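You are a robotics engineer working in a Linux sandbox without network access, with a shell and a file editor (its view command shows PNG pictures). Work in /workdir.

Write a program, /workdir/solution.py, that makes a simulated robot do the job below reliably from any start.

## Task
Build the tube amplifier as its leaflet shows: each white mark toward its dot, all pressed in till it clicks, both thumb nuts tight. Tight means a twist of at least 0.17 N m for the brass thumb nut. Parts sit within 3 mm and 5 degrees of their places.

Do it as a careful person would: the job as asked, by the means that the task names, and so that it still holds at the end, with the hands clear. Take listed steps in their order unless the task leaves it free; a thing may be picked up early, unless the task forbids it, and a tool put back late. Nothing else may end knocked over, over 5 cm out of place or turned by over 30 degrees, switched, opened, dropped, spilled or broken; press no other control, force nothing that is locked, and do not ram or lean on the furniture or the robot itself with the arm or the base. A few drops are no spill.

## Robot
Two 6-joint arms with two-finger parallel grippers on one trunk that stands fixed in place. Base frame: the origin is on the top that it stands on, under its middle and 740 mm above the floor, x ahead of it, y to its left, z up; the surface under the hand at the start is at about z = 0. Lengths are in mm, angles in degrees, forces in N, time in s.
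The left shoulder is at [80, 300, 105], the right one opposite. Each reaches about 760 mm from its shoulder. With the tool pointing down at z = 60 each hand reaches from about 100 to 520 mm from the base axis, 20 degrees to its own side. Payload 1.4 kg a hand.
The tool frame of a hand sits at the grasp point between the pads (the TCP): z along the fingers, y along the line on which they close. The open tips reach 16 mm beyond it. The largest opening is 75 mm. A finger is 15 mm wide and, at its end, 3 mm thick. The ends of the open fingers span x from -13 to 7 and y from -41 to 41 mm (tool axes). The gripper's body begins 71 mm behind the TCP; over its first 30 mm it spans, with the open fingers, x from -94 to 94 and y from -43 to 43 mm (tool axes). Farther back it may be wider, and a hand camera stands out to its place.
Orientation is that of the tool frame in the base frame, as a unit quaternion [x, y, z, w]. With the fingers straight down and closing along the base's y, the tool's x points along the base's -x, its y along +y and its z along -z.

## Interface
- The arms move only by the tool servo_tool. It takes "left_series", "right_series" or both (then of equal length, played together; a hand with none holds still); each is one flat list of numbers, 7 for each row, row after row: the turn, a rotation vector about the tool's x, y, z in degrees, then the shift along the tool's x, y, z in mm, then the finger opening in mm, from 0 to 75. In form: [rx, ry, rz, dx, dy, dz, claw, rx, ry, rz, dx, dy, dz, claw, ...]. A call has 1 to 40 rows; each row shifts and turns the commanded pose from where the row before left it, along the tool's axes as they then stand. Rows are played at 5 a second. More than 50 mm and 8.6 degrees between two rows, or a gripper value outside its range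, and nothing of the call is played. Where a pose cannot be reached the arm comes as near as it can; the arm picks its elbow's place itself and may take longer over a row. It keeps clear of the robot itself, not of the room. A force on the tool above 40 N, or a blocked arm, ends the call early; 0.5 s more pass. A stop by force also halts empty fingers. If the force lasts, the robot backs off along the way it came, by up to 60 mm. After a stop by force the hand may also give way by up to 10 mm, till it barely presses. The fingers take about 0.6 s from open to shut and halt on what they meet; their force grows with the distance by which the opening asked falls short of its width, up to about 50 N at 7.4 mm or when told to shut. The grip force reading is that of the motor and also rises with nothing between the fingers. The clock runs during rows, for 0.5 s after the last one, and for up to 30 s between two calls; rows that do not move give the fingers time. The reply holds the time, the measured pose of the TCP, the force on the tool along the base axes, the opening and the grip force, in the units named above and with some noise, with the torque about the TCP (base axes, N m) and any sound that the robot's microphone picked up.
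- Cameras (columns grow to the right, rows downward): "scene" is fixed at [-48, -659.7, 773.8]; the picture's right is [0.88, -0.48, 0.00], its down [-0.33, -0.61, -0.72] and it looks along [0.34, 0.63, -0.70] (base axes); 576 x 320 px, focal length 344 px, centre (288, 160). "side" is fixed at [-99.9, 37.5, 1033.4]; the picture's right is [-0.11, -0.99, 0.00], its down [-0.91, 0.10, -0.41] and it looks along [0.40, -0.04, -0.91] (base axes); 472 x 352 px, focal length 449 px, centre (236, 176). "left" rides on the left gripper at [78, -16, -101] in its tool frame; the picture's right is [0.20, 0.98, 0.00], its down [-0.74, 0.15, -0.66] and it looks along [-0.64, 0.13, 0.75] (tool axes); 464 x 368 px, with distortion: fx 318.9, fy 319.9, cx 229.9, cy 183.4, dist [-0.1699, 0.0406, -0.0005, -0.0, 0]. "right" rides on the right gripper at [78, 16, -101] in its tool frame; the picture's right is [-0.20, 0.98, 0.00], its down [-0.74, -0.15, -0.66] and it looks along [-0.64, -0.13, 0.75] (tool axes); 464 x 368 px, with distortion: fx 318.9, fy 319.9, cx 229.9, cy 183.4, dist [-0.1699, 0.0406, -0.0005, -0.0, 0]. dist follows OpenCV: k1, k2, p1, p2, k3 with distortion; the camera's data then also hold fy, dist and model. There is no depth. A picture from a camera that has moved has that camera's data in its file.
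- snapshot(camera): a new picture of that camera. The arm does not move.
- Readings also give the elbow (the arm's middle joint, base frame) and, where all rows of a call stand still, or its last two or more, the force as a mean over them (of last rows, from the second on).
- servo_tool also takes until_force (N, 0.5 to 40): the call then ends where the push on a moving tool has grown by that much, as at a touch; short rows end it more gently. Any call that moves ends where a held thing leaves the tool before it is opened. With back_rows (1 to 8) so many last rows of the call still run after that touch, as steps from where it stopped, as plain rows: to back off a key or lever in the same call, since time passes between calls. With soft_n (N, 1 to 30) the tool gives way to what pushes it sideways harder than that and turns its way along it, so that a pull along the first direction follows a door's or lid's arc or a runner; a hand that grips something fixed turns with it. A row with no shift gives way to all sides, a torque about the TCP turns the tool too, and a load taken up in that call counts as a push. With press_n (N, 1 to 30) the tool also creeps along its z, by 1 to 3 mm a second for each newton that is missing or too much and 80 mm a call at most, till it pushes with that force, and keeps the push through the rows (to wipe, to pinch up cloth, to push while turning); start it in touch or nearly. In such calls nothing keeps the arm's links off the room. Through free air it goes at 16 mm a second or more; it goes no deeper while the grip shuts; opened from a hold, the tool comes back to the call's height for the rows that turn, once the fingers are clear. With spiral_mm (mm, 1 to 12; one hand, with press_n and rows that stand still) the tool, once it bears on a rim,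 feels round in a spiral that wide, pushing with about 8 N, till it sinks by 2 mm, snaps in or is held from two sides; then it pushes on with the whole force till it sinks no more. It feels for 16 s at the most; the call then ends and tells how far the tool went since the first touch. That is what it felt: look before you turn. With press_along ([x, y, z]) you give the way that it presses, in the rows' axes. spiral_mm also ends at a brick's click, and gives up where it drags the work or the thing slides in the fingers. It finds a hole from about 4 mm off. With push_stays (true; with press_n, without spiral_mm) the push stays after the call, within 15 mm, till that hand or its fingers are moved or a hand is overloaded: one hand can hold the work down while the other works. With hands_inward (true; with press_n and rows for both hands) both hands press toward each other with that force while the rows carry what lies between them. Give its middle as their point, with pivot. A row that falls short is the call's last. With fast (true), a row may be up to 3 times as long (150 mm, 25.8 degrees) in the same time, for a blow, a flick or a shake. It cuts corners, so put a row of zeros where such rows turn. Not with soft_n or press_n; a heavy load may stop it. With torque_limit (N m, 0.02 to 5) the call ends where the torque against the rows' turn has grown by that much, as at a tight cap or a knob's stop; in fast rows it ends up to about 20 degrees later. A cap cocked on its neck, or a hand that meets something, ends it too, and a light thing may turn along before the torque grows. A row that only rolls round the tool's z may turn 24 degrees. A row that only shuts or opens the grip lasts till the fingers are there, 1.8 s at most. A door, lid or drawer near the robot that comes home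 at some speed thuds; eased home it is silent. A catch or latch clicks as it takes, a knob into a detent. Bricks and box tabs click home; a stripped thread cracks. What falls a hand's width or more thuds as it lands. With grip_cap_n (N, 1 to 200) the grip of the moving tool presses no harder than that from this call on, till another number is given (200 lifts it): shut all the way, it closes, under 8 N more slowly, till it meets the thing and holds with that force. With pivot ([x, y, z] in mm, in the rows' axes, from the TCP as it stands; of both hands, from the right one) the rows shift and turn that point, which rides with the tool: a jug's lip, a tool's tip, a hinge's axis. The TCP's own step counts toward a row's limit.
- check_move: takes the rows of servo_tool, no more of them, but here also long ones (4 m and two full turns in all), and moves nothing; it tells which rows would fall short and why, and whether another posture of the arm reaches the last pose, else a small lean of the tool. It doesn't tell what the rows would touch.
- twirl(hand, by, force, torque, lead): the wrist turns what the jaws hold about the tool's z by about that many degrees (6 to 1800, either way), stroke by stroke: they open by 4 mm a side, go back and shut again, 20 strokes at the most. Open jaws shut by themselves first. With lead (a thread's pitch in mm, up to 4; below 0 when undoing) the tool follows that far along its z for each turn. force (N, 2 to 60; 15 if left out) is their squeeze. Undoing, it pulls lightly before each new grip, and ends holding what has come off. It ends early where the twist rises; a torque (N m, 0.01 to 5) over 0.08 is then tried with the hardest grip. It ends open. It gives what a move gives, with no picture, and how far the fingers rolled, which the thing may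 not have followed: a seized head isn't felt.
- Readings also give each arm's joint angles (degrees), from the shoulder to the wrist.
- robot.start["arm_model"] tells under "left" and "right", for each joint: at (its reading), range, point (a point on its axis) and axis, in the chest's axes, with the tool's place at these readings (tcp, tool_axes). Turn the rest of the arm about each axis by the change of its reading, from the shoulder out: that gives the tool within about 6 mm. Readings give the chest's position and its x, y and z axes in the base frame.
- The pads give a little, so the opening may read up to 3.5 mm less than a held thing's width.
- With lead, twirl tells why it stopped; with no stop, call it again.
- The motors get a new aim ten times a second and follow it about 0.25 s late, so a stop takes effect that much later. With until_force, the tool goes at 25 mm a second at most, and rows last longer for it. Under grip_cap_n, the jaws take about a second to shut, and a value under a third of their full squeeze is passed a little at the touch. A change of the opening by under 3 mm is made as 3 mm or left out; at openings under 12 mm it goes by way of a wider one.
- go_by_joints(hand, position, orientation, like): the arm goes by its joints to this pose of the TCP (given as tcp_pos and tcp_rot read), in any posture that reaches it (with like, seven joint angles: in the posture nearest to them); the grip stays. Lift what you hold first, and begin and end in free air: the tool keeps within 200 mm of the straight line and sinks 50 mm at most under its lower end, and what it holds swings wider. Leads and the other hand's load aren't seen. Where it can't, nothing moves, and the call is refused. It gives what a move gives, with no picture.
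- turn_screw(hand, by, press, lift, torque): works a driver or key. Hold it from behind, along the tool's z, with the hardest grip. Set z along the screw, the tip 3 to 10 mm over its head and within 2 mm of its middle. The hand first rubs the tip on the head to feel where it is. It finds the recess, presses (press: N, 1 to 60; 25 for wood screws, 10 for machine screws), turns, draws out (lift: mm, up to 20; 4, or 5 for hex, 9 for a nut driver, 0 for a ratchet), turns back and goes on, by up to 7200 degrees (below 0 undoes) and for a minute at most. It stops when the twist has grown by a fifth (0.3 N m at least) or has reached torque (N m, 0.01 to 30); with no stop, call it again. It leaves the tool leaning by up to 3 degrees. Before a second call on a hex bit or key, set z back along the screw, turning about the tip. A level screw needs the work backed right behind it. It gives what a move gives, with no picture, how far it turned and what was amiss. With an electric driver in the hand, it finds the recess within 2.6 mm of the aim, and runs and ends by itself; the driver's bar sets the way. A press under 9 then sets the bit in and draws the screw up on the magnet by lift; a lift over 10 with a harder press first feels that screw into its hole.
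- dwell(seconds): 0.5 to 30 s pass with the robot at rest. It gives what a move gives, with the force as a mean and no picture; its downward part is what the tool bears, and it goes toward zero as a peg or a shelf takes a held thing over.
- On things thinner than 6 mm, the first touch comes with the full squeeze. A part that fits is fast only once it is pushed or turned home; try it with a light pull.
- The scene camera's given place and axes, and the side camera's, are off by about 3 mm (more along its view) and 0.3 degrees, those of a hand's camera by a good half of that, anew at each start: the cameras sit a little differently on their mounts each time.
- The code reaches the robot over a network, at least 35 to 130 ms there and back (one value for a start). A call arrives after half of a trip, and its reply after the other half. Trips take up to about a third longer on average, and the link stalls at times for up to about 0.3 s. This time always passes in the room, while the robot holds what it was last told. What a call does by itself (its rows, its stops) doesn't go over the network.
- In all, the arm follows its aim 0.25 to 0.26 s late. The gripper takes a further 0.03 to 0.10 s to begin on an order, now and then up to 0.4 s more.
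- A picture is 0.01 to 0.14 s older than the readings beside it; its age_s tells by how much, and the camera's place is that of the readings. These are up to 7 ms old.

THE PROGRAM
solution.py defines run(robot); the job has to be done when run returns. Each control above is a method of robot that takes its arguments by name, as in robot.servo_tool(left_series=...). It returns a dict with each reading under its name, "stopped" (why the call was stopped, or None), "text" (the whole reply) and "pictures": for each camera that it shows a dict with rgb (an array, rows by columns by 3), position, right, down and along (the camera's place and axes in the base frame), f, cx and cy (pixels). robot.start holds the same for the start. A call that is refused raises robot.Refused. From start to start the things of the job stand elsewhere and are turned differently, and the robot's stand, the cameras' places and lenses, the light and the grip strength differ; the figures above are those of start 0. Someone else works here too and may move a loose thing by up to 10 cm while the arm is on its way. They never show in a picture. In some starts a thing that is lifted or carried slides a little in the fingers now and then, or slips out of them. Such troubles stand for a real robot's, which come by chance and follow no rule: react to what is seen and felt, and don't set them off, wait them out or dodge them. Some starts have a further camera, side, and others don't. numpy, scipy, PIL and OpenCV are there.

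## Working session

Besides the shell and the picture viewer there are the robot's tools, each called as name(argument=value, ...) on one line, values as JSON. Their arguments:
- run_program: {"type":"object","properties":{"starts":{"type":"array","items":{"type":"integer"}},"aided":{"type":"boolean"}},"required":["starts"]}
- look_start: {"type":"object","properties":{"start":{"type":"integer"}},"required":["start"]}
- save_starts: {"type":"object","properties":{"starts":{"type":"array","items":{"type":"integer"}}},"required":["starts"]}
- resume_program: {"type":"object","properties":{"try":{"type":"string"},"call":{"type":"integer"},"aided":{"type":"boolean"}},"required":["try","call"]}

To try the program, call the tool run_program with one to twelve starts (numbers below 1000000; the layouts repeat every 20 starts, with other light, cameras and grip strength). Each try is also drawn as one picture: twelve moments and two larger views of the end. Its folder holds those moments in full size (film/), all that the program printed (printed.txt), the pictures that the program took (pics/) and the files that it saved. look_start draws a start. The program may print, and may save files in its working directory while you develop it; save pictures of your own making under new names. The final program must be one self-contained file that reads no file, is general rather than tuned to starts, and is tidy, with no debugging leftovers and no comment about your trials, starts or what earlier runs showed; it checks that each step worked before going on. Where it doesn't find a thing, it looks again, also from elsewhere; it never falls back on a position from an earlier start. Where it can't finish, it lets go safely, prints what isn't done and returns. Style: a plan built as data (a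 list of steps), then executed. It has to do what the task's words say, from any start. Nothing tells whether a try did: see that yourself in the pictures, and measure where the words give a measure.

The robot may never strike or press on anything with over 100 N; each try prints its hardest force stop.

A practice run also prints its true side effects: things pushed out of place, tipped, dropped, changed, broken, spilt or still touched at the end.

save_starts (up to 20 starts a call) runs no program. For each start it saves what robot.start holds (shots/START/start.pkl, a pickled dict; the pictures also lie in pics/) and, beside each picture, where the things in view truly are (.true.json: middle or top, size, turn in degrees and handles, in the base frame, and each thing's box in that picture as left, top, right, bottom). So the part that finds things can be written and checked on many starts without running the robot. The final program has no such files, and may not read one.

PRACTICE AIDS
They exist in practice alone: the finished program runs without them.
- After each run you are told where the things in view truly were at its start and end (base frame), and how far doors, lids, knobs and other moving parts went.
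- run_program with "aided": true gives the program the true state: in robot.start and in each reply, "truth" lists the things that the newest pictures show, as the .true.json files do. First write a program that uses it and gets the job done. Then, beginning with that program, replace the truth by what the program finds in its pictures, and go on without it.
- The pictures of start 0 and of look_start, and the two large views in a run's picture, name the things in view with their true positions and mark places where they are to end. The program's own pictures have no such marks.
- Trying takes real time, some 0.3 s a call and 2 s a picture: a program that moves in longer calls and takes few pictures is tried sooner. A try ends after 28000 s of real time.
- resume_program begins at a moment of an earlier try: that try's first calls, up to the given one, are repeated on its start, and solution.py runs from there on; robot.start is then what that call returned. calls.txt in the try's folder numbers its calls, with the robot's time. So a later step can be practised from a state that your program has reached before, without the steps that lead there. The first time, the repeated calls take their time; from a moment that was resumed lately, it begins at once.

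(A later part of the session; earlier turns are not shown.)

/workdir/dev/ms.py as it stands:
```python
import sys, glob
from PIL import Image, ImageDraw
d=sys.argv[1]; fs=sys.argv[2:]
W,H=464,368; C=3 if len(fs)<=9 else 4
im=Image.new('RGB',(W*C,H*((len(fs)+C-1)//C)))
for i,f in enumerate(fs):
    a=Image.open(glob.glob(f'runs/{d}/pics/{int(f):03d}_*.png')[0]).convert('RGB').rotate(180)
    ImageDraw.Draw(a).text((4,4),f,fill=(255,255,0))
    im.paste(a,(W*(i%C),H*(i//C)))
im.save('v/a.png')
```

View /workdir/v/a.png

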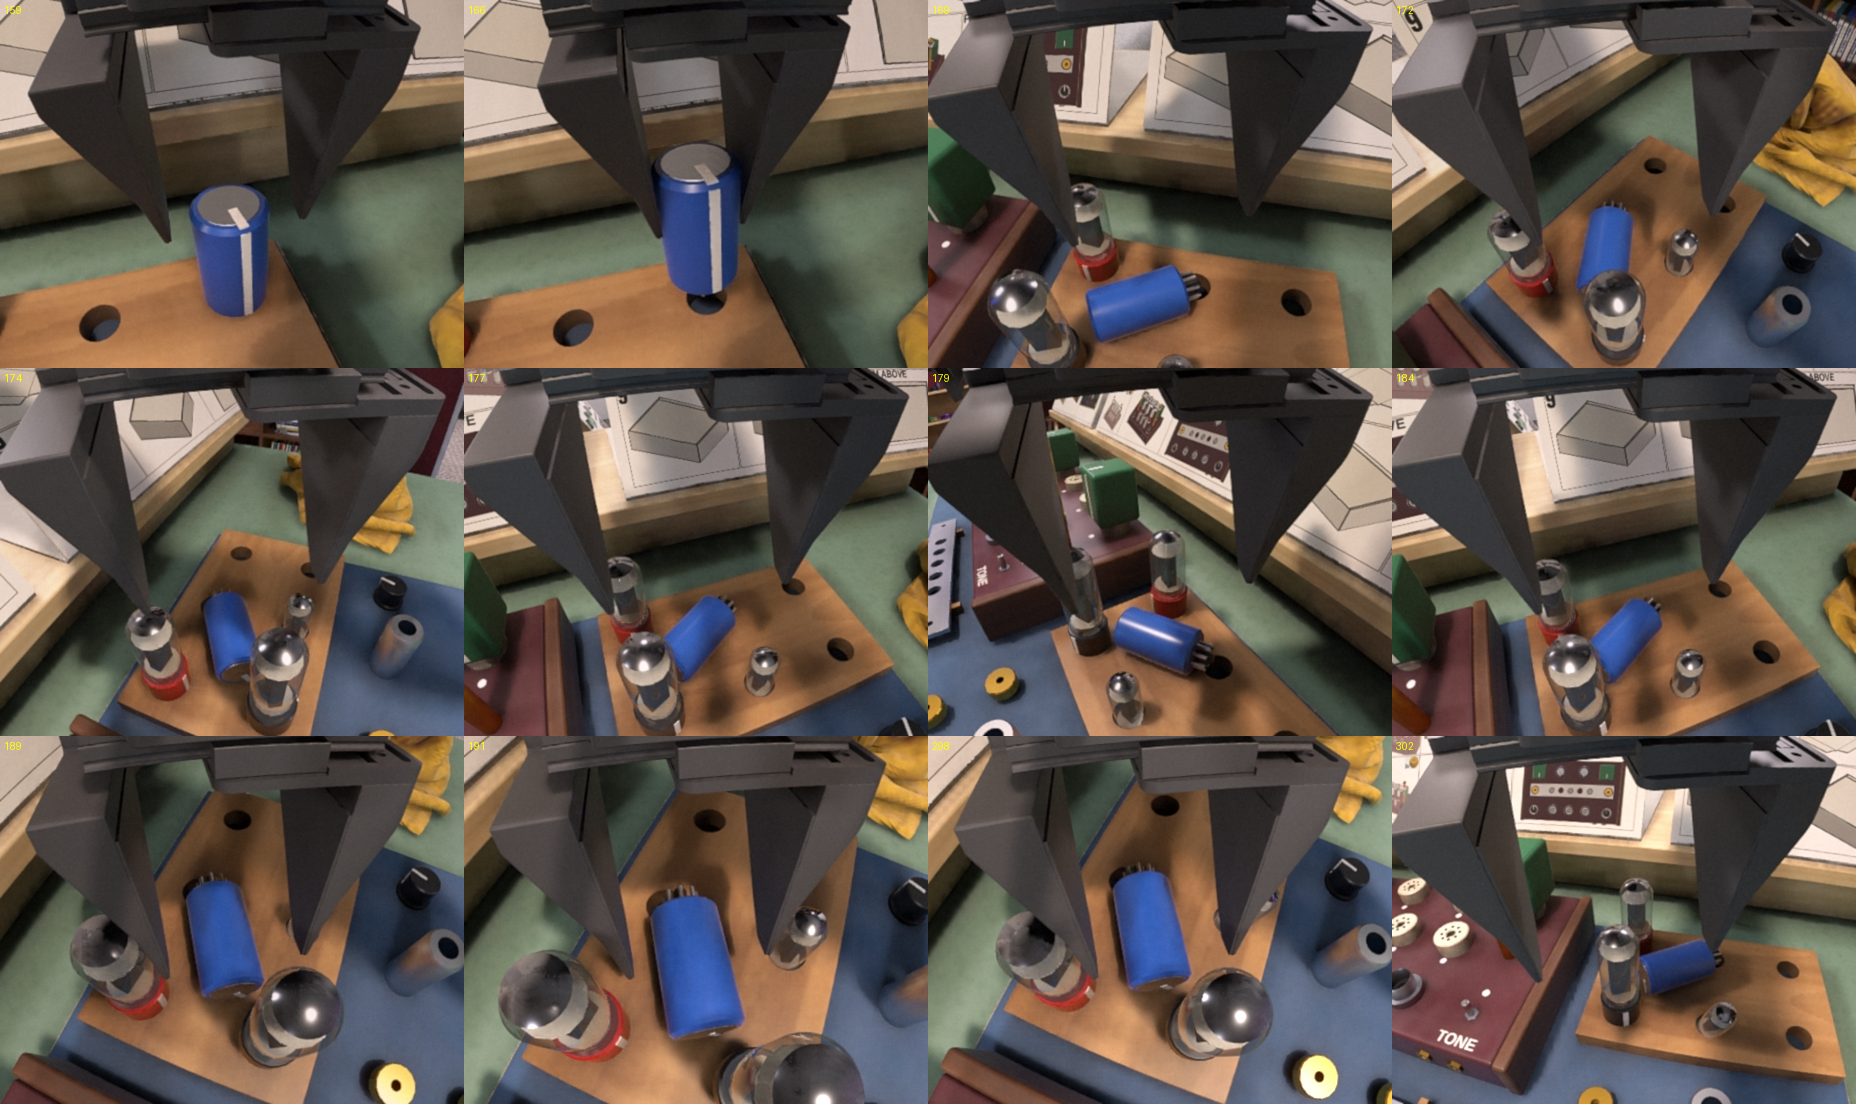

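```bash
cd /workdir; ls runs/056_start304/pics | grep png | sort -n | awk -F_ '$1>300{printf "%s%s ",$1,substr($2,1,1)}'; python3 dev/ms.py 056_start304 313 320 325 343 345 350 352 369 374 404 1010 1044
```

```text
302r 304r 306r 308r 310r 313r 315r 320r 325r 327r 330r 332r 334r 336r 338r 340r 343r 345r 350r 352r 369r 371r 374r 376r 380r 382r 384r 386r 388r 391r 393r 395r 397r 399r 404r 406r 424r 426r 429l 431l 436l 438l 441l 463r 465r 470r 472r 489r 491r 497r 499r 503r 523l 525l 530l 532l 535l 557r 559r 561r 563r 565r 567r 569r 571r 573r 576l 578l 580l 582l 584l 586l 588l 591l 593l 596r 598r 600r 602r 604r 606r 608r 610r 612r 615r 617r 619r 621r 623r 626l 628l 630l 632l 634l 636l 638l 640l 642l 644l 647r 649r 651r 654r 656r 658r 660r 662r 664r 666r 668r 670r 672r 674r 677r 679r 681r 683r 686l 688l 690l 692l 694l 696l 698l 700l 702l 705r 707r 709r 711r 713r 715r 718r 720r 722r 725l 727l 729l 732r 734r 739r 741r 745r 769r 771r 776r 778r 781r 800r 804r 806r 808r 810r 814l 816l 818l 820l 822l 824l 826l 828l 830l 832l 835r 837r 839r 841r 843r 845r 847r 849r 851r 853r 856r 860r 862r 864r 866r 869l 871l 873l 875l 877l 879l 881l 883l 885l 888r 890r 892r 894r 896r 898r 900r 902r 904r 907r 909r 913r 915r 917r 919r 921r 923r 925r 928l 930l 935l 937l 940l 963l 965l 970l 972l 975l 999r 1001r 1004r 1006r 1008r 1010r 1012r 1014r 1016r 1018r 1020r 1022r 1025r 1027r 1029r 1031r 1033r 1035r 1037r 1040r 1042r 1044r 1046r 
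```

View /workdir/v/a.png

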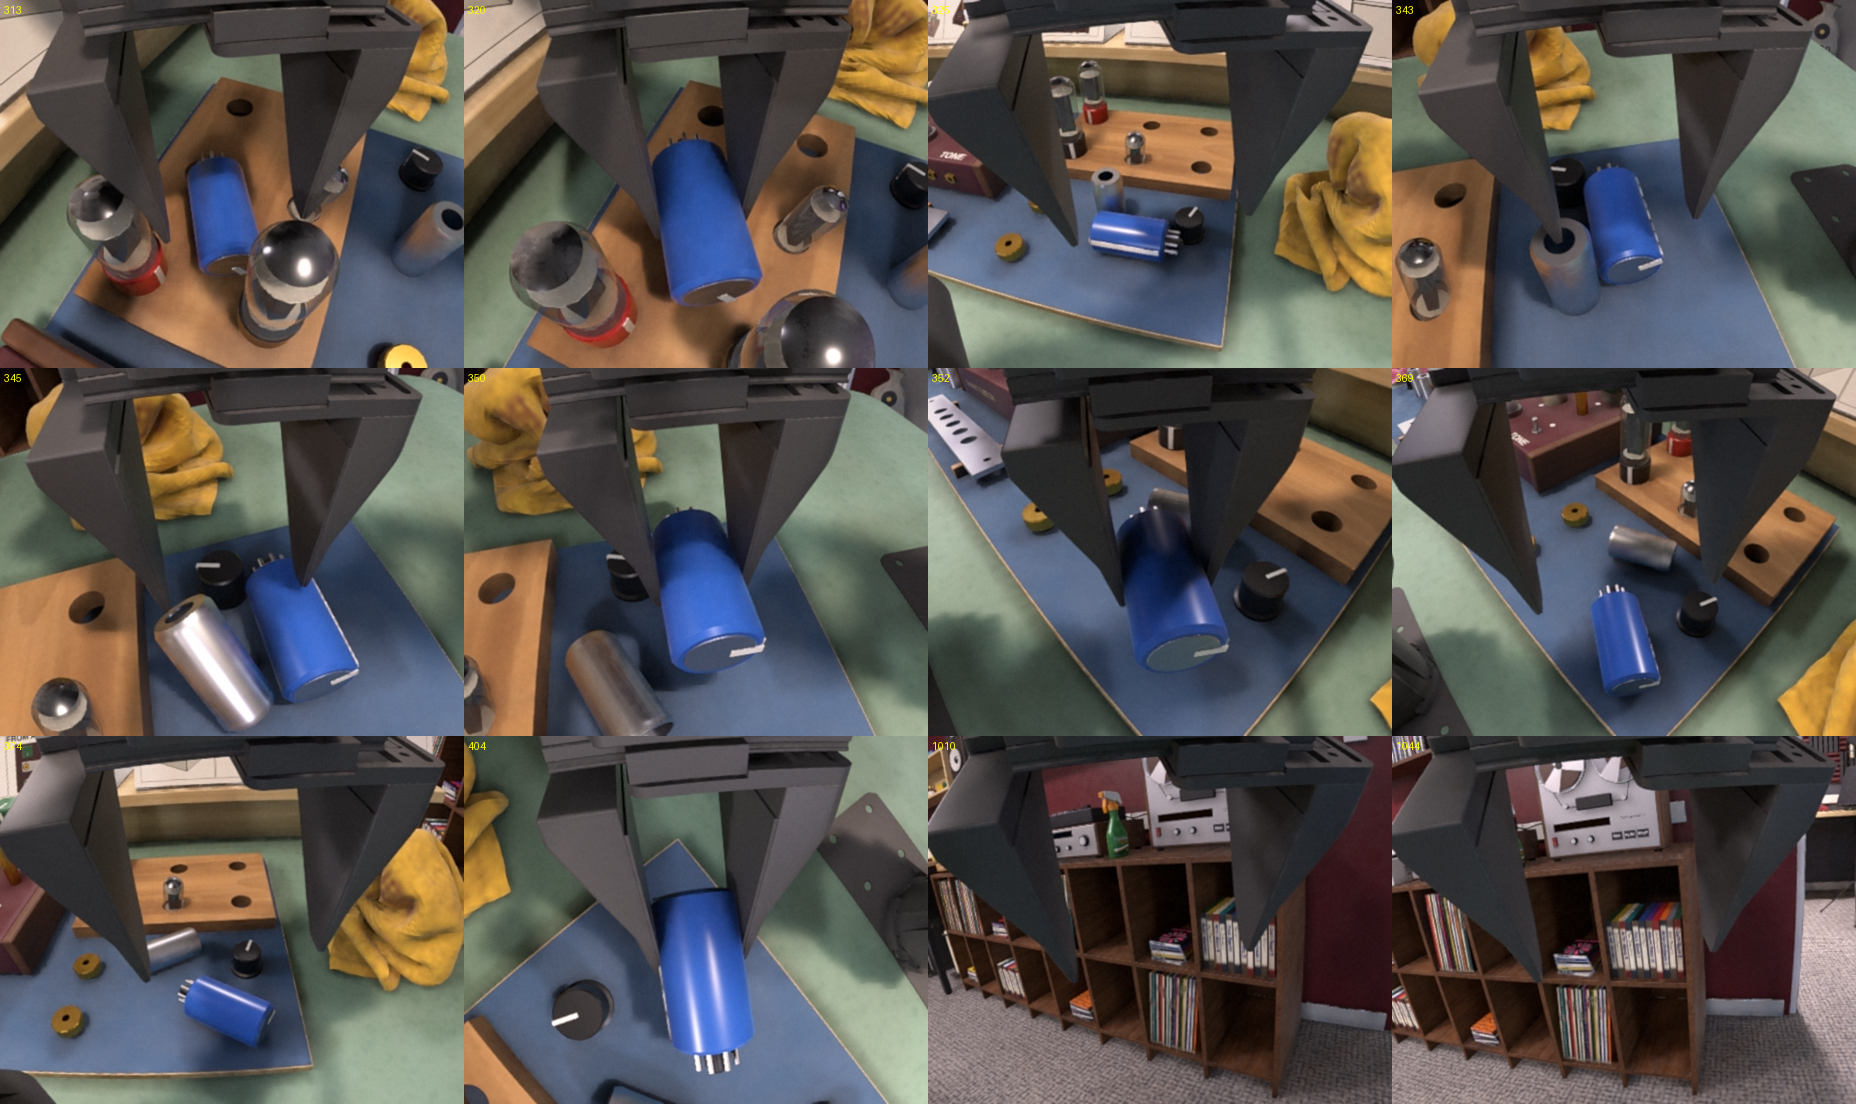

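```bash
cd /workdir; cat src/e_search.py; cat dev/sub.py; cat build.sh
```

```text
# ---------------------------------------------------------------- finding parts in a picture

# Colours as ranges of hue, saturation and value.
PAINTS = {"green": ((70, 175), (0.17, 1), (0, 1)), "blue": ((200, 255), (0.33, 1), (0, 1)),
          "red": ((-18, 18), (0.6, 1), (0, 1)), "brass": ((28, 60), (0.55, 1), (0, 1)),
          "black": ((-60, 300), (0, 1), (0, 0.18)), "dark": ((-60, 300), (0, 1), (0, 0.28)),
          "grey": ((-60, 300), (0, 0.36), (0, 1)), "slate": ((-60, 300), (0, 0.4), (0, 0.4))}


def paint_map(view, paint):
    hsv = cv2.cvtColor(view.image / 255, cv2.COLOR_RGB2HSV)
    hsv[..., 0] = (hsv[..., 0] + 60) % 360 - 60
    low, high = np.array(PAINTS[paint]).T
    return ((hsv >= low) & (hsv <= high)).all(2)


def edge_maps(view):
    """For eight directions, how clearly an edge runs that way near each pixel."""
    dx, dy = (cv2.Sobel(view.image, -1, *order) / 8 for order in ((1, 0), (0, 1)))
    level, maps = 1.5 + 0.03 * view.image.mean(2), []
    for angle in np.radians(np.arange(8) * 22.5):
        across = np.linalg.norm(dy * np.cos(angle) - dx * np.sin(angle), axis=2)
        along = np.linalg.norm(dx * np.cos(angle) + dy * np.sin(angle), axis=2)
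        clear = np.clip((across - 1.2 * along) / level - 0.3, 0, 1)
        maps.append(cv2.dilate(clear.astype(np.float32), np.ones((3, 3), np.uint8)))
    return np.stack(maps, -1)


def facing(view, places, points):
    """Points, given for an eye toward -x, turned toward the camera at each of the places."""
    away = (places - view.eye)[:, :2] @ [1, 1j]
    flat = (away / np.abs(away))[:, None] * (points[:, :2] @ [1, 1j])
    return places[:, None] + np.stack([flat.real, flat.imag, 0 * flat.real + points[:, 2]], -1)


def painted(view, kind, places):
    """At which of the places the kind's colours show."""
    fits = np.ones(len(places), bool)
    for paint, radius, height in kind.paints if len(places) else ():
        front = arc(UP * height, radius, 180, 60, radius / 3)[:, :3]
        pixels = view.pixels(facing(view, places, front))
        seen = view.shows(pixels)
        fits &= (lookup(view.kept(paint_map, paint), pixels) & seen).sum(1) > 0.45 * seen.sum(1)
    return fits


def matches(view, points, onward, pillars=()):
    """How well each row of outline points, which runs toward onward, lies on edges."""
    pixels = view.pixels(points)
    ways = np.rint(np.angle((view.pixels(onward) - pixels) @ [1, 1j]) * 8 / np.pi).astype(int) % 8
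    seen = view.shows(pixels) & ~hidden(view.eye, points, pillars)
    match = np.take_along_axis(lookup(view.kept(edge_maps), pixels), ways[..., None], -1)[..., 0]
    return (match * seen).sum(1) / (seen.sum(1) + 0.3 * (~seen).sum(1))


def likely_poses(view, kind, centre, reach, pillars, count):
    """The upright poses on a centre's level at which the kind's body best matches the picture."""
    places = centre + grid((-reach, reach), (-reach, reach), (0, 0), spacing=2.5)
    places = places[view.shows(view.pixels(places + UP * kind.height / 2))]
    places = places[~hidden(view.eye, places + UP * 0.7 * kind.height, pillars)]
    places = places[painted(view, kind, places)]
    if not len(places):
        return []

    def rate(shape, spin=np.eye(3)):
        points, onward = (facing(view, places, (shape[:, :3] + step * shape[:, 3:]) @ spin.T)
                          for step in (0, 0.5))
        return matches(view, points, onward, pillars)

    if kind.holes:
        places = places[np.argsort(-rate(arc(UP * kind.height, kind.holes[0][1])))[:40]]
    found = []
    for yaw in range(180) if kind.length else range(0, 90, 9) if kind.square else [0]:
        spin = turn(UP * yaw)
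        scores = rate(kind.body(spin.T @ [-180, 0, 200], 5.0), spin)
        found += [(scores[i], places[i], bearing(places[i] - view.eye) + yaw)
                  for i in np.argsort(-scores)[:300] if scores[i] > 0.4]
    poses = []
    for _, place, yaw in sorted(found, key=lambda entry: -entry[0]):
        if len(poses) < count and all(np.linalg.norm(place - pose[:3, 3]) > 7 for pose in poses):
            poses.append(upright(place, yaw))
    return poses


def turn_to_mark(view, kind, pose, pillars=()):
    """The pose turned so that the white mark lies where the picture shows one; or None."""
    lines = []
    if kind.stripe:
        x, low, high = kind.stripe
        lines.append(np.linspace((x, 0, low + 3), (x, 0, high - 3), 8))
    if kind.pointer:
        start, end, _ = kind.pointer
        lines.append(np.linspace((start + 3, 0, kind.height), (end - 2, 0, kind.height), 5))
    best, found = 0.25, None
    for yaw in range(0, 360, 90 if kind.square else 3):
        turned = pose @ upright((0, 0, 0), yaw)
        front = carry(inverse(turned), view.eye)
        contrasts = []
        for line in lines:
            if line[0, 2] < kind.height and front[0] > 2 * line[0, 0] - 0.3 * abs(front[1]):
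                continue
            points = carry(turned, [line + (0, aside, 0) for aside in (0, -4.5, 4.5)])
            pixels = view.pixels(points)
            white = view.colours(pixels).min(2) + 12
            seen = (view.shows(pixels) & ~hidden(view.eye, points, pillars)).all(0)
            if seen.sum() >= 3:
                contrasts.append(np.percentile((1 - white[1:].max(0) / white[0])[seen], 30))
        if contrasts and max(contrasts) > best:
            best, found = max(contrasts), turned
    return found


def fit_part(view, kind, pose, spread, pillars=()):
    """The part near this pose, as the picture has it: first its body, then its mark."""
    fit = fit_outline(view, pose, kind.body, spread, (5, 4, 3, 2), pillars)
    turned = turn_to_mark(view, kind, fit.pose, pillars) if kind.marked else None
    if turned is not None:
        prior = pose @ upright((0, 0, 0), yaw_of(inverse(pose) @ turned))
        fit = fit_outline(view, turned, kind.outline, spread, (3, 2), pillars, prior=prior)
    whole = len(kind.body(carry(inverse(fit.pose), view.eye)))
    merit = fit.support * min(1.0, fit.count / (0.6 * whole))
    merit -= 0.1 * (kind.marked and turned is None)
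    return Part(kind, fit.pose, merit, turned is not None)


def search(view, kind, centre, reach, pillars=(), count=6):
    """The parts of a kind that show near a centre, the surest first."""
    parts = [fit_part(view, kind, pose, [4, 4, 1.5, 0.3, 0.3, 6], pillars)
             for pose in likely_poses(view, kind, centre, reach, pillars, count)]
    return apart(part for part in parts
                 if part.merit > 0.55 and painted(view, kind, part.place[None])[0])


def likely_falls(view, kind, tilt, floor, pillars, count):
    """The poses at a tilt, over points of a floor, at which a part best matches the picture."""
    hued = cv2.blur(view.kept(paint_map, kind.hue).astype(np.float32), (7, 7)) > 0.6
    places, found = floor + UP * kind.resting(tilt), []
    pixels = view.pixels(places)
    places = places[view.shows(pixels) & lookup(hued, pixels)
                    & (np.linalg.norm(places - view.eye, axis=1) < 360)]
    places = places[~hidden(view.eye, places, pillars)]
    for heading in range(0, 360, 6) if len(places) else ():
        pose = toppled(kind, (0, 0, 0), heading, tilt)
        shape = kind.body(carry(inverse(pose), (-140, 0, 200)), 5.0)
        ends = [carry(pose, shape[:, :3] + step * shape[:, 3:]) for step in (0, 0.5)]
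        rough = matches(view, *(facing(view, places, points[::4]) for points in ends))
        best = places[np.argsort(-rough)[:60]]
        scores = matches(view, *(facing(view, best, points) for points in ends), pillars)
        found += [(scores[i], toppled(kind, best[i], bearing(best[i] - view.eye) + heading, tilt))
                  for i in np.argsort(-scores)[:8] if scores[i] > 0.35]
    return distinct([Part(kind, pose, score) for score, pose in found], count)


def distinct(parts, count):
    """The surest few of the parts whose poses differ."""
    kept = []
    for part in sorted(parts, key=lambda part: -part.merit):
        if len(kept) < count and not any(map(part.resembles, kept)):
            kept.append(part)
    return kept


def end_signs(view, kind, pose, pillars):
    """How much a fallen part's pins, neck or vent speak for its lying this way round."""
    def shown(shape):
        ends = (carry(pose, shape[None, :, :3] + step * shape[:, 3:]) for step in (0, 0.5))
        return matches(view, *ends, pillars)[0]

    eye = carry(inverse(pose), view.eye)
    pins = kind.pin_edges(eye) if kind.pins else []
    if len(pins) > 8:
        return (shown(pins) - 0.45) * len(pins) / 120
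    for radius, _, root in kind.solids[:1]:
        if radius < kind.radius and tilt_of(pose) > 150:
            return (shown(near_rim(eye, UP * root, radius, 70, 2.0)) - 0.55) / 2
    for end, sign in ((UP * kind.height, 1), (np.zeros(3), -1)):
        if kind.vent and sign * unit(eye - end)[2] > 0.25:
            rings = (arc(end, share * kind.vent, spacing=share * 2)[:, :3] for share in (0.65, 1.4))
            hole, lid = (view.colours(view.pixels(carry(pose, ring))).mean(1) + 1 for ring in rings)
            return sign * np.clip(np.percentile(1 - hole / lid, 20) - 0.17, -0.15, 0.15)
    return 0.0


def fit_fallen(view, kind, pose, pillars=(), doubt=1.0):
    """The fallen part near this pose, as the picture has it."""
    middle = frame(UP * kind.height / 2)
    rise = np.r_[middle[:3, 3], 0, 0, 0]
    fit = fit_outline(view, pose @ middle, lambda eye: kind.fallen.body(carry(middle, eye)) - rise,
                      doubt * np.array([5, 5, 4, 6, 6, 6]), (7, 5, 4, 3, 2), pillars)
    pose = fit.pose @ inverse(middle)
    eye = carry(inverse(pose), view.eye)
    merit = fit.support * min(1.0, fit.count / (0.6 * len(kind.fallen.body(eye))))
    merit += end_signs(view, kind, pose, pillars)
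    for paint, radius, height in kind.fallen.paints:
        pixels = view.pixels(carry(pose, near_rim(eye, UP * height, radius, 60, radius / 3)[:, :3]))
        seen = view.shows(pixels)
        if (lookup(view.kept(paint_map, paint), pixels) & seen).sum() < 0.3 * seen.sum():
            merit -= 0.3
    return Part(kind, toppled(kind, fit.pose[:3, 3], bearing(pose[:3, 2]), tilt_of(pose)), merit)


def confirm_fallen(views, part, pillars):
    """A fallen part as all the views that could show it have it; its merit is their sum."""
    kind = part.kind
    views = [view for view in views if np.linalg.norm(view.eye - part.middle) < 400
             and share_in_view(view, part, pillars) > 0.6]
    views = sorted(views, key=lambda view: np.linalg.norm(view.eye - part.middle))[:7]
    for doubt in (1.0, 0.7, 0.4):
        seen = [fit_fallen(view, kind, part.pose, pillars, doubt) for view in views]
        good = [other for other in seen if other.merit > 0.45]
        if not good:
            return replace(part, merit=0.0)
        axis = unit(np.mean([other.pose[:3, 2] for other in good], 0))
        pose = toppled(kind, np.mean([other.middle for other in good], 0), bearing(axis),
                       np.degrees(np.arccos(axis[2])))
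        part = Part(kind, pose, sum(max(-0.15, other.merit - 0.45) for other in seen))
    return part


def search_fallen(views, kind, floor, pillars):
    """The parts of a kind that these views show lying on a floor, the surest first."""
    guesses = [fit_fallen(view, kind, guess.pose, pillars)
               for view, (tilt, count) in itertools.product(views, zip(kind.falls, (6, 3, 2)))
               for guess in likely_falls(view, kind.fallen, tilt, floor, pillars, count)]
    parts = [confirm_fallen(views, part, pillars)
             for part in distinct([guess for guess in guesses if guess.merit > 0.45], 10)]
    parts += [confirm_fallen(views, part.reversed, pillars) for part in distinct(parts, 4)]
    return distinct([part for part in parts if part.lying], 8)


def share_in_view(view, part, pillars):
    """How much of a part's outline the view can show."""
    points = carry(part.pose, part.model.body(carry(inverse(part.pose), view.eye))[:, :3])
    return (view.shows(view.pixels(points)) & ~hidden(view.eye, points, pillars)).mean()


def apart(parts):
    """The surest of some parts of a kind, so that no two are in one place."""
    kept = []
    for part in sorted(parts, key=lambda part: -part.merit):
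        if all(np.linalg.norm((part.middle - other.middle)[:2]) > 1.4 * part.kind.radius
               for other in kept):
            kept.append(part)
    return kept


def _path(f): return '/workdir/'+(f if '/' in f else 'src/%s.py'%f)
def sub(f,a,b):
    f=_path(f); s=open(f).read(); assert s.count(a)>=1,(f,a); open(f,'w').write(s.replace(a,b))
def cut(f,a,b,new):
    f=_path(f); s=open(f).read(); i=s.index(a); j=s.index(b,i) if b else len(s); open(f,'w').write(s[:i]+new+s[j:])
#!/bin/bash
# build.sh [files after src/[a-y]*.py]; "final" = no hooks
cd /workdir
if [ "$1" = final ]; then python3 dev/final.py; else cat src/[a-y]_*.py "${@:-src/z_run.py}" dev/hooks.py > solution.py; fi
cat src/[a-y]_*.py > dev/lib.py; python3 -m py_compile solution.py
```

```bash
cd /workdir; cat src/c_view.py; sed -n 120,200p dev/dv.py
```

```text
# ---------------------------------------------------------------- pictures and outlines

def picture_pose(picture):
    axes = np.array([picture["right"], picture["down"], picture["along"]]).T
    return frame(picture["position"], Rotation.from_matrix(axes).as_matrix())


# A finger's corners in the tool's frame: x, distance outward from its pad, z.
FINGER = np.array([(7, 0, 16), (7, 3, 16), (-3, 0, 16), (-3, 3, 16), (7, 0, -20), (7, 10, -20),
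                   (-38, 0, -20), (-38, 10, -20), (7, 17, -40), (-58, 17, -40), (-58, 0, -40),
                   (7, 0, -68), (7, 29, -68), (-92, 0, -68), (-92, 36, -62)], float)
RAIL_Z = -68.0


class View:
    """One picture with its camera."""

    def __init__(self, picture):
        self.rgb = np.asarray(picture["rgb"])
        self.image = cv2.GaussianBlur(self.rgb.astype(np.float32), (0, 0), 0.8)
        self.focal = np.array([picture["f"], picture.get("fy", picture["f"])])
        self.centre = np.array([picture["cx"], picture["cy"]])
        self.dist = np.array(picture.get("dist", np.zeros(5)), float)
        self.pose = picture_pose(picture)
        self.hand = self.joints = self.opening = self.reading = self.mount = None
        self.memory = {}

    @property
    def eye(self):
        return self.pose[:3, 3]

    @property
    def tool(self):
        return self.pose @ inverse(self.mount)

    def bend(self, flat):
        k1, k2, p1, p2, k3 = self.dist
        x, y = flat[..., 0], flat[..., 1]
        r2 = x * x + y * y
        skew = np.stack([2 * p1 * x * y + p2 * (r2 + 2 * x * x),
                         p1 * (r2 + 2 * y * y) + 2 * p2 * x * y], -1)
        return (1 + r2 * (k1 + r2 * (k2 + r2 * k3)))[..., None], skew

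    def pixels(self, points, pose=None):
        pose = self.pose if pose is None else pose
        local = (np.asarray(points, float) - pose[:3, 3]) @ pose[:3, :3]
        flat = np.clip(local[..., :2] / np.maximum(local[..., 2:], 1.0), -1.6, 1.6)
        scale, skew = self.bend(flat)
        return (flat * scale + skew) * self.focal + self.centre

    def rays(self, pixels):
        """Lines of sight in the camera's frame."""
        flat = bent = (np.asarray(pixels, float) - self.centre) / self.focal
        for _ in range(10):
            scale, skew = self.bend(flat)
            flat = (bent - skew) / scale
        return np.concatenate([flat, np.ones_like(flat[..., :1])], -1)

    def at_height(self, pixels, height):
        rays = self.rays(pixels) @ self.pose[:3, :3].T
        return self.eye + rays * (height - self.eye[2]) / np.minimum(rays[..., 2:], -1e-3)

    def finger_mask(self):
        """Which pixels show something else than the hand itself."""
        mask = np.ones(self.rgb.shape[:2], np.uint8)
        solids = [np.array([(x, y, z) for x in (-94, 7) for y in np.linspace(-75, 75, 13)
                            for z in (RAIL_Z, -110)])]
        for side in (-1, 1):
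            corners = (FINGER + [0, self.opening / 2, 0]) * [1, side, 1]
            solids += [corners[:8], corners[4:11], corners[[4, 6, 8, 9, 10, 11, 12, 13, 14]]]
        for solid in solids:
            hull = cv2.convexHull(np.round(self.pixels(solid, self.mount)).astype(np.int32))
            cv2.fillConvexPoly(mask, hull, 0)
        mask[[0, -1]] = mask[:, [0, -1]] = 0
        return cv2.erode(mask, np.ones((7, 7), np.uint8)) > 0

    def shows(self, pixels):
        return lookup(self.kept(View.finger_mask), pixels)

    def kept(self, function, *arguments):
        """What a function makes of this view, worked out only once."""
        key = (function, *arguments)
        if key not in self.memory:
            self.memory[key] = function(self, *arguments)
        return self.memory[key]

    def colours(self, pixels):
        flat = np.asarray(pixels, np.float32).reshape(-1, pixels.shape[-2], 2)
        colours = cv2.remap(self.image, flat, None, cv2.INTER_CUBIC,
                            borderMode=cv2.BORDER_REPLICATE)
        return colours.reshape(*pixels.shape[:-1], 3)

    def edges(self, points, tangents, reach, pose=None):
        """The nearest strong edge across each outline point: its pixel, normal and strength."""
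        start = self.pixels(points, pose)
        along = self.pixels(points + 0.2 * tangents, pose) - start
        along /= np.linalg.norm(along, axis=1, keepdims=True) + 1e-9
        normal = along[:, ::-1] * [1, -1]
        steps = np.arange(-reach - 1.25, reach + 1.3, 0.25)
        line = start[:, None] + normal[:, None] * steps[:, None]
        profile = sum(self.colours(line + k * along[:, None]) for k in (-1.5, 0, 1.5)) / 3
        slope = np.linalg.norm(profile[:, 8:] - profile[:, :-8], axis=2)
        steps = steps[4:-4]
        peak = (slope[:, 1:-1] >= slope[:, :-2]) & (slope[:, 1:-1] >= slope[:, 2:])
        merit = peak * slope[:, 1:-1] / (1 + (steps[1:-1] / (0.7 * reach)) ** 2)
        best = merit.argmax(1)
        rows = np.arange(len(best))
        level = profile[rows, best + 5].mean(1)
        strength = peak[rows, best] * slope[rows, best + 1] / (12 + 0.12 * level)
        return start + normal * steps[best + 1, None], normal, strength


def lookup(table, pixels):
    """A table's entries at pixels; those outside get its border's."""
    x = np.clip(np.rint(pixels[..., 0]), 0, table.shape[1] - 1).astype(int)
    y = np.clip(np.rint(pixels[..., 1]), 0, table.shape[0] - 1).astype(int)
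    return table[y, x]


def arc(centre, radius, middle=0.0, half=180.0, spacing=3.0):
    """Points and tangents of a level arc."""
    count = max(4, int(np.radians(2 * half) * radius / spacing))
    turns = np.radians(middle + half * (2 * (np.arange(count) + 0.5) / count - 1))
    x, y, zero = np.cos(turns), np.sin(turns), np.zeros(count)
    return np.c_[centre[0] + radius * x, centre[1] + radius * y, centre[2] + zero, -y, x, zero]


def stroke(start, end, spacing=3.0):
    """Points and tangents of a straight line."""
    start, end = np.array(start, float), np.array(end, float)
    length = np.linalg.norm(end - start)
    count = max(1, int(length / spacing))
    points = start + (end - start) * ((np.arange(count) + 0.5) / count)[:, None]
    return np.c_[points, np.tile((end - start) / length, (count, 1))]


def flanks(eye, centre, radius, low, high, spacing=3.0):
    """The two sides of an upright cylinder as the eye sees them."""
    toward = eye[:2] - centre[:2]
    half = np.degrees(np.arccos(min(1.0, radius / np.linalg.norm(toward))))
    sides = [np.r_[centre[:2], 0] + turn(UP * (bearing(toward) + s * half))[:, 0] * radius
             for s in (-1, 1)]
    return np.vstack([stroke(side + UP * low, side + UP * high, spacing) for side in sides])


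def near_rim(eye, centre, radius, half=80.0, spacing=3.0):
    return arc(centre, radius, bearing(eye[:2] - centre[:2]), half, spacing)


def far_rim(eye, centre, radius, half=85.0, spacing=3.0):
    return arc(centre, radius, bearing(eye[:2] - centre[:2]) + 180, half, spacing)


def hidden(eye, points, pillars):
    """Which points lie behind upright cylinders (x, y, radius, low, high)."""
    covered = np.zeros(points.shape[:-1], bool)
    sight = points - eye
    square = (sight[..., :2] ** 2).sum(-1) + 1e-9
    for x, y, radius, low, high in pillars:
        nearest = sight[..., :2] @ ([x, y] - eye[:2]) / square
        spread = nearest ** 2 - (np.sum(([x, y] - eye[:2]) ** 2) - radius ** 2) / square
        half = np.sqrt(np.maximum(spread, 0))
        enter, leave = np.maximum(nearest - half, 0), np.minimum(nearest + half, 1)
        first, last = eye[2] + sight[..., 2] * enter, eye[2] + sight[..., 2] * leave
        covered |= ((leave > enter) & (np.minimum(first, last) < high)
                    & (np.maximum(first, last) > low))
    return covered


@dataclass
class Fit:
    pose: np.ndarray
    support: float = 0.0
    count: int = 0
    weight: np.ndarray = None


def fit_outline(view, pose, outline, spread, reaches, pillars=(), spots=None, prior=None):
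    """Moves a thing from pose till its outline lies on the picture's edges.

    outline(eye) gives points and tangents in the thing's frame. spread tells how far the thing
    may lie from the prior pose: six deviations, or a whitening matrix. spots pairs points of
    the thing with the pixels that may show them.
    """
    prior = pose if prior is None else prior
    whiten = np.diag(1 / np.asarray(spread, float)) if np.ndim(spread) == 1 else spread
    marks, blobs = spots if spots and len(spots[1]) else (np.zeros((0, 3)), np.zeros((1, 2)))
    fit = Fit(pose)
    for reach in reaches:
        shape = outline(carry(inverse(fit.pose), view.eye))
        points = carry(fit.pose, shape[:, :3])
        seen = view.shows(view.pixels(points)) & ~hidden(view.eye, points, pillars)
        if seen.sum() < 8:
            return Fit(pose)
        found, normal, strength = view.edges(points[seen], shape[seen, 3:] @ fit.pose[:3, :3].T,
                                             reach)
        trust = np.clip(strength - 0.3, 0, 1)
        apart = np.linalg.norm(view.pixels(carry(fit.pose, marks))[:, None] - blobs, axis=2)
        close = apart.min(1) < 1.5 * reach
        model = np.vstack([shape[seen, :3], marks[close], marks[close]])
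        found = np.vstack([found] + [blobs[apart.argmin(1)[close]]] * 2)
        normal = np.vstack([normal, np.repeat(np.eye(2), close.sum(), 0)])
        trust = np.r_[trust, np.full(2 * close.sum(), 10.0)]

        def misses(moved):
            return ((view.pixels(carry(moved, model)) - found) * normal).sum(1)

        steps = np.eye(6) * 0.01
        slopes = np.array([misses(nudged(fit.pose, step)) for step in steps]).T
        slopes = (slopes - misses(fit.pose)[:, None]) / 0.01
        for _ in range(5):
            miss = misses(fit.pose)
            weights = trust / (1 + (miss / (0.25 * reach)) ** 2) / (0.4 + 0.2 * reach) ** 2
            fit.weight = slopes.T @ (slopes * weights[:, None])
            pull = slopes.T @ (weights * miss) + whiten.T @ whiten @ gap(prior, fit.pose)
            fit.pose = nudged(fit.pose, -np.linalg.solve(fit.weight + whiten.T @ whiten, pull))
        on_edge = (np.abs(misses(fit.pose)) < 1.0) & (trust > 0.2)
        fit.count = int(on_edge.sum())
        fit.support = float(on_edge.mean())
    return fit


def white_dots(view):
    """The pixels of small white spots on a reddish ground."""
    light = view.image.min(2)
    ground = cv2.morphologyEx(light, cv2.MORPH_OPEN,
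                              cv2.getStructuringElement(cv2.MORPH_ELLIPSE, (25, 25)))
    ground = np.minimum(ground, cv2.medianBlur(light.astype(np.uint8), 31))
    peak = cv2.dilate(light, np.ones((5, 5), np.uint8))
    bright = (light > (peak + ground) / 2) & (peak > 1.5 * ground + 20)
    dots = []
    for x, y, w, h, area in cv2.connectedComponentsWithStats(bright.astype(np.uint8))[2][1:]:
        window = np.s_[y - 3:y + h + 3, x - 3:x + w + 3]
        if (not 8 <= area <= 450 or area < 0.58 * w * h or max(w, h) > 2.4 * min(w, h)
                or min(x, y) < 3 or light[window].shape != (h + 6, w + 6)):
            continue
        patch = view.image[window]
        ring = np.r_[patch[0], patch[-1], patch[:, 0], patch[:, -1]]
        around, top = np.median(ring, 0), light[window].max()
        if (around[0] < 1.1 * around[1]
                or np.percentile(ring.min(1), 92) > 0.7 * around.min() + 0.3 * top):
            continue
        mass = np.clip((light[window] - around.min()) / (top - around.min()) * 2.5 - 0.75, 0, 1)
        rows, columns = np.mgrid[window]
        dots.append([(mass * columns).sum() / mass.sum(), (mass * rows).sum() / mass.sum()])
    return np.array(dots).reshape(-1, 2)


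    return I[::max(1,len(I)//cap)]
def zoom(v,c,h=45,size=360,gain=1):
    u=v.pixels(c); s=size/2/h; M=np.array([[-s,0,size/2+s*u[0]],[0,-s,size/2+s*u[1]]]); im=cv2.warpAffine(np.ascontiguousarray(v.rgb[...,::-1]),M,(size,size),flags=cv2.INTER_CUBIC)
    return label((255*(im/255.)**(1/gain)).astype(np.uint8),v.n)
def bench_state(run, st, call):
    """A Builder as it was in a saved state (kinematics of the layout st % 20)."""
    import re
    S=pickle.load(open(rundir((run,st))+'/state/%d.pkl'%call,'rb'))
    env=dict(vars(lib)); exec(open('/workdir/src/z_run.py').read(),env)
    B=Builder(FakeRobot(st%20),[p.slot for p in env['PLAN'] if p.slot]); vars(B).update(S['bench'])
    mk=lambda p: Part(**{k:v for k,v in dict(p,kind=KN[p['kind']]).items() if k in Part.__dataclass_fields__ and k!='misfits'})
    B.parts=[mk(p) for p in S['parts']]; B.layout=[mk(p) for p in S['racked']]
    for h,a in B.arms.items():
        d=S['arms'][h]; vars(a).update(d['more']); a.aim,a.claw,a.lens,a.hold,a.chain.errors=d['aim'],d['claw'],d['lens'],d['hold'],d['errors']
    return B
```

```bash
cd /workdir; ls -d runs/05[45]_*; cat dev/hooks.py | head -150; ls dev/x*.py | tail -12
```

```text
runs/054_start264
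runs/054_start265
runs/054_start266
runs/054_start267
runs/054_start268
runs/054_start269
runs/054_start270
runs/054_start271
runs/054_start272
runs/054_start5814
runs/054_start5815
runs/054_start5816
runs/055_start273
runs/055_start274
runs/055_start275
runs/055_start5817
runs/055_start5818
runs/055_start5819
runs/055_start5909
runs/055_start5910
runs/055_start5929
runs/055_start5930


# ---- development only
import pickle as _pickle, sys as _sys, time as _time, os as _os
np.set_printoptions(suppress=True, linewidth=220, precision=1)
_LOG = []; _JOINTS = []
_OUT = [None]; _R = [None]
def say(*a):
    if _OUT[0] is None: _OUT[0] = open('out.txt', 'w')
    print('[%d]' % _R[0].n, *a, file=_OUT[0], flush=True)
class _Robot:
    def __init__(s, r): s.r = r; s.start = r.start; s.Refused = r.Refused; s.n = 0; s.truth = r.start.get('truth'); s.calls = open('io.txt', 'w')
    def __getattr__(s, name):
        f = getattr(s.r, name)
        def call(**k):
            try: r = f(**k)
            except s.Refused as e: print('REFUSED', name, e, file=s.calls, flush=True); raise
            s.n += 1
            if r.get('truth'): s.truth = r['truth']
            hs = [h for h in HANDS if h + '_series' in k or k.get('hand') == h]
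            extra = [l for l in r['text'].split('\n') if not l.startswith(('left_', 'right_', 'chest', 't:', 'taken', 'left joints', 'right joints'))]
            for h in hs if name != 'check_move' else []:
                print(s.n, r['t'], name[:5], h, len(k.get(h + '_series', [])) // 7, {a: (np.round(np.array(b, float), 2).tolist()) for a, b in k.items() if 'series' not in a and a != 'hand'}, r[h + '_tcp_pos'], 'F', r[h + '_contact_force'], 'M', r[h + '_wrist_torque'], 'g', r[h + '_opening'], r[h + '_finger_force'], *extra, file=s.calls, flush=True)
            if not hs or name == 'check_move': print(s.n, name, k.get('camera', ''), *extra, file=s.calls, flush=True)
            return r
        return call
_look = Arm.look
def _look2(s):
    v = _look(s); v.n = _R[0].n
    b = _B[0]
    _LOG.append(dict(n=v.n, hand=v.hand, joints=v.joints, opening=v.opening, reading=v.reading, mount=v.mount, pose=v.pose.copy(), rgb=cv2.imencode('.png', v.rgb)[1], truth=_R[0].truth, notes=dict(chassis=b and b.chassis, hold=s.hold, held=s.part and s.part.kind.name, parts=b and [(p.kind.name, p.pose.copy(), p.fitted) for p in b.parts], where=_sys._getframe(1).f_code.co_name + '<' + _sys._getframe(2).f_code.co_name)))
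    v.log = _LOG[-1]['notes']
    return v
Arm.look = _look2
_play = Link.play
def _play2(s, aims, rest=0, **o):
    try: _play(s, aims, rest, **o)
    finally:
        for a, poses in aims.items():
            _JOINTS.append((_R[0].n, a.name, [p.copy() for p in poses], a.aim.copy(), a.joints, a.reading, a.part and a.part.kind.name, _sys._getframe(3).f_code.co_name))
Link.play = _play2
_B = [None]; _init = Bench.__init__
def _init2(s, r): _B[0] = s; _init(s, r)
Bench.__init__ = _init2
def _state(b):
    ix = lambda p: p and b.parts.index(p)
    return dict(bench={k: v for k, v in vars(b).items() if k not in ('link', 'arms', 'parts', 'missed', 'slots', 'layout', 'asides')}, racked=[dict(vars(p), kind=p.kind.name) for p in b.layout], parts=[dict(vars(p), kind=p.kind.name, misfits=()) for p in b.parts],
                arms={h: dict(aim=a.aim, claw=a.claw, lens=a.lens, hold=a.hold, more=dict(taken=a.taken, middle=a.middle, misplaced=a.misplaced), part=ix(a.part), errors=a.chain.errors) for h, a in b.arms.items()})
def save_state(b, tag=''):
    _os.makedirs('state', exist_ok=True); _pickle.dump(_state(b), open('state/%d.pkl' % _R[0].n, 'wb')); say('== state', tag)
PLAN = globals().get("PLAN")
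def resumed(b):
    if _R[0].start['t'] == 0: return 0
    run_, call = open('/workdir/dev/resume.txt').read().split()[:2]; load_state(b, run_, int(call))
    if any(a.part for a in b.arms.values()): b.recover()
    first = next(i for i, s in enumerate(PLAN) if s.slot and not b.part_in(s.slot))
    return first - (first > 2 and PLAN[first - 1].slot.kind is NUT and 'again' in open('/workdir/dev/resume.txt').read())
def on_trouble(b):
    save_state(b, 'trouble'); _R[0].snapshot(camera='scene')
    for a in b.arms.values():
        if np.linalg.norm(a.pose[:3, 3] - a.rest) > 30: a.look()
def load_state(b, run, call):
    import glob
    S = _pickle.load(open(glob.glob('/workdir/runs/%s/state/%d.pkl' % ('%03d_*' % run if isinstance(run, int) else run, call))[0], 'rb')); _R[0].n = call
    K = {k.name: k for k in globals().values() if isinstance(k, Kind)}
    vars(b).update(S['bench']); b.parts = [Part(**{k: v for k, v in dict(p, kind=K[p['kind']]).items() if k in Part.__dataclass_fields__}) for p in S['parts']]
    if 'racked' not in S: S['racked'] = [p for p in _pickle.load(open(sorted(glob.glob('/workdir/runs/%s/state/*.pkl' % run), key=lambda f: int(f.split('/')[-1][:-4]))[0], 'rb'))['parts'] if K[p['kind']].racked]
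    b.layout = [Part(**dict(p, kind=K[p['kind']])) for p in S['racked']]
    for h, a in b.arms.items():
        d = S['arms'][h]; vars(a).update(d.get('more', {})); a.aim, a.claw, a.lens, a.hold, a.chain.errors = d['aim'], d['claw'], d['lens'], d['hold'], d['errors']; a.part = None if d['part'] is None else b.parts[d['part']]
        if 'misplaced' not in d['more']:
            n = np.array([78, -16 * a.side, -101]); e = a.lens[:3, 3] - n; a.chain.errors[15:18] += e; a.lens[:3, 3] = n; a.misplaced = e * [-1, 1, -1]
_run = run
def run(robot):
    t0 = _time.time(); r = _R[0] = _Robot(robot)
    if 'left' not in r.start.get('pictures', {}) or 'right' not in r.start['pictures']:
        r.start = dict(r.start, pictures=_pickle.load(open('/workdir/shots/8/start.pkl', 'rb'))['pictures'])
    try: _run(r)
    except Exception:
        import traceback; say('CRASH', traceback.format_exc())
    finally:
        _pickle.dump(_LOG, open('log.pkl', 'wb')); _pickle.dump(_JOINTS, open('joints.pkl', 'wb')); _pickle.dump(robot.start.get('truth'), open('truth0.pkl', 'wb')); say('real', round(_time.time() - t0), 'cpu', round(_time.process_time()))
def nut_truth(c):
    ts = [t for t in _R[0].truth or [] if 'nut' in t['name'] and np.linalg.norm(np.array(t['centre']) - c) < 30]
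    return ts and (ts[0]['centre'], ts[0]['yaw'], ts[0]['foot_top_z'])
# forced faults, chosen by the start's number
_ST = int(_os.getcwd().split('start')[-1]) if 'start' in _os.getcwd() else -1
_DONE = set()
def _once(key):
    if key in _DONE: return
    _DONE.add(key); raise Trouble('FORCED %s' % (key,))
if _ST // 1000 == 7:      # no hard press in the grip
    _press = Fitter.press
    def _press2(s, arm, home, forces): return _press(s, arm, home, (12,) if arm.part and forces[0] == 14 else forces)
    Fitter.press = _press2
if _ST // 1000 == 8:      # trouble with a part over its slot
    _lower = Hands.lower
    def _lower2(s, arm, home, *a, **k):
        who = _sys._getframe(1).f_code.co_name
        if who == 'insert' and arm.part.kind is RECTIFIER and 'doubt' not in _DONE: s.doubted = True; _DONE.add('doubt')
        if who in ('insert', 'start_nut'): _once(arm.part.kind.name)
        return _lower(s, arm, home, *a, **k)
    Hands.lower = _lower2
    _lb = Guard.lower_bar
    def _lb2(s, homes): _once('bar'); return _lb(s, homes)
    Guard.lower_bar = _lb2
if _ST // 1000 == 9:      # trouble with a part in its slot
    _ins = Fitter.insert
    def _ins2(s, arm, slot, home):
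        r = _ins(s, arm, slot, home); _once(slot.kind.name); return r
    Fitter.insert = _ins2
    _sn = Builder.start_nut
    def _sn2(s, arm, slot): _sn(s, arm, slot); _once('nut')
    Builder.start_nut = _sn2
    _wind = wind
    def wind(*a): _once('wind'); return _wind(*a)
    _pb = Guard.pick_bar
    def _pb2(s, bar):
        _pb(s, bar)
        if 'one' not in _DONE: s.arms['left'].fingers(60, 4); _once('one')
    Guard.pick_bar = _pb2
if _ST // 1000 == 6:      # let parts fall over on purpose
    _rng = np.random.default_rng(_ST); _K = [TRANSFORMER, CAPACITOR, POWER_TUBE, SMALL_TUBE, SHIELD, RECTIFIER, KNOB]
    _KS = [_K[(_ST + i) % 7] for i in (0, 2, 3)]
    ATTEMPTS = 5
    _travel = Bench.travel
    def _travel2(s, arm, goal, *a):
        kind = arm.part and arm.part.kind
        if kind in _KS and kind.name not in _DONE and _sys._getframe(1).f_code.co_name == 'approach':
            _DONE.add(kind.name); poses = [arm.pose]
            for p in route(arm, goal, hand_and_load(arm), s.blocks()): poses += between(poses[-1], p, 10, 5)
            k = int(_rng.uniform(0.02, 0.9) * len(poses)) + 1
            arm.move(*poses[1:k + 1], rest=1); say('NOTE dropped', kind.name, (arm.pose @ arm.hold)[:3, 3])
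            arm.fingers(kind.width + 10, 6); arm.fingers(0, 3); arm.move(*poses[k:], rest=1); return
        return _travel(s, arm, goal, *a)
    Bench.travel = _travel2
    PLAN = [p for p in PLAN if not p.slot or p.slot.kind not in (BAR, NUT)]
    _su = Hands.stand_up
    def _su2(s, part):
        def tr(): return [(t['name'][:8], t['centre'], t['tilt']) for t in _R[0].truth or [] if np.linalg.norm(np.array(t['centre']) - part.middle) < 30]
        _su(s, part); [a.look() for a in s.arms.values() if not a.parked]; say('NOTE stood', part.middle, round(tilt_of(part.pose)), tr())
    Hands.stand_up = _su2
if _ST // 100 == 58 and PLAN:      # wrong first guesses for the shields
    _W = [((2, 0), (1, 1), (0, 2)), ((2, 2), (1, 2), (0, 0)), ((0, 0), (1, 1), (2, 2))][_ST % 3]
    _i = next(i for i, p in enumerate(PLAN) if p.slot and p.slot.kind is SHIELD)
    PLAN[_i:_i + 3] = [fitting(Builder.fit, SHIELD, COLLARS[i], FLANGE_Z, 12.1, over=36, mate=m) for i, m in _W]
if _ST // 100 == 59 and PLAN:      # put parts close to an arm's foot
    def _displace(kind, side, place):
        def act(b):
            part = b.loose(kind)[-1 if side > 0 else 0]
dev/x2.py
dev/x3.py
dev/x4.py
dev/x5.py
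dev/x6.py
dev/x_drop.py
dev/x_drop_tail.py
dev/x_lie.py
dev/x_nut.py
dev/x_shield.py
dev/x_shield_tail.py
dev/x_stand.py
```

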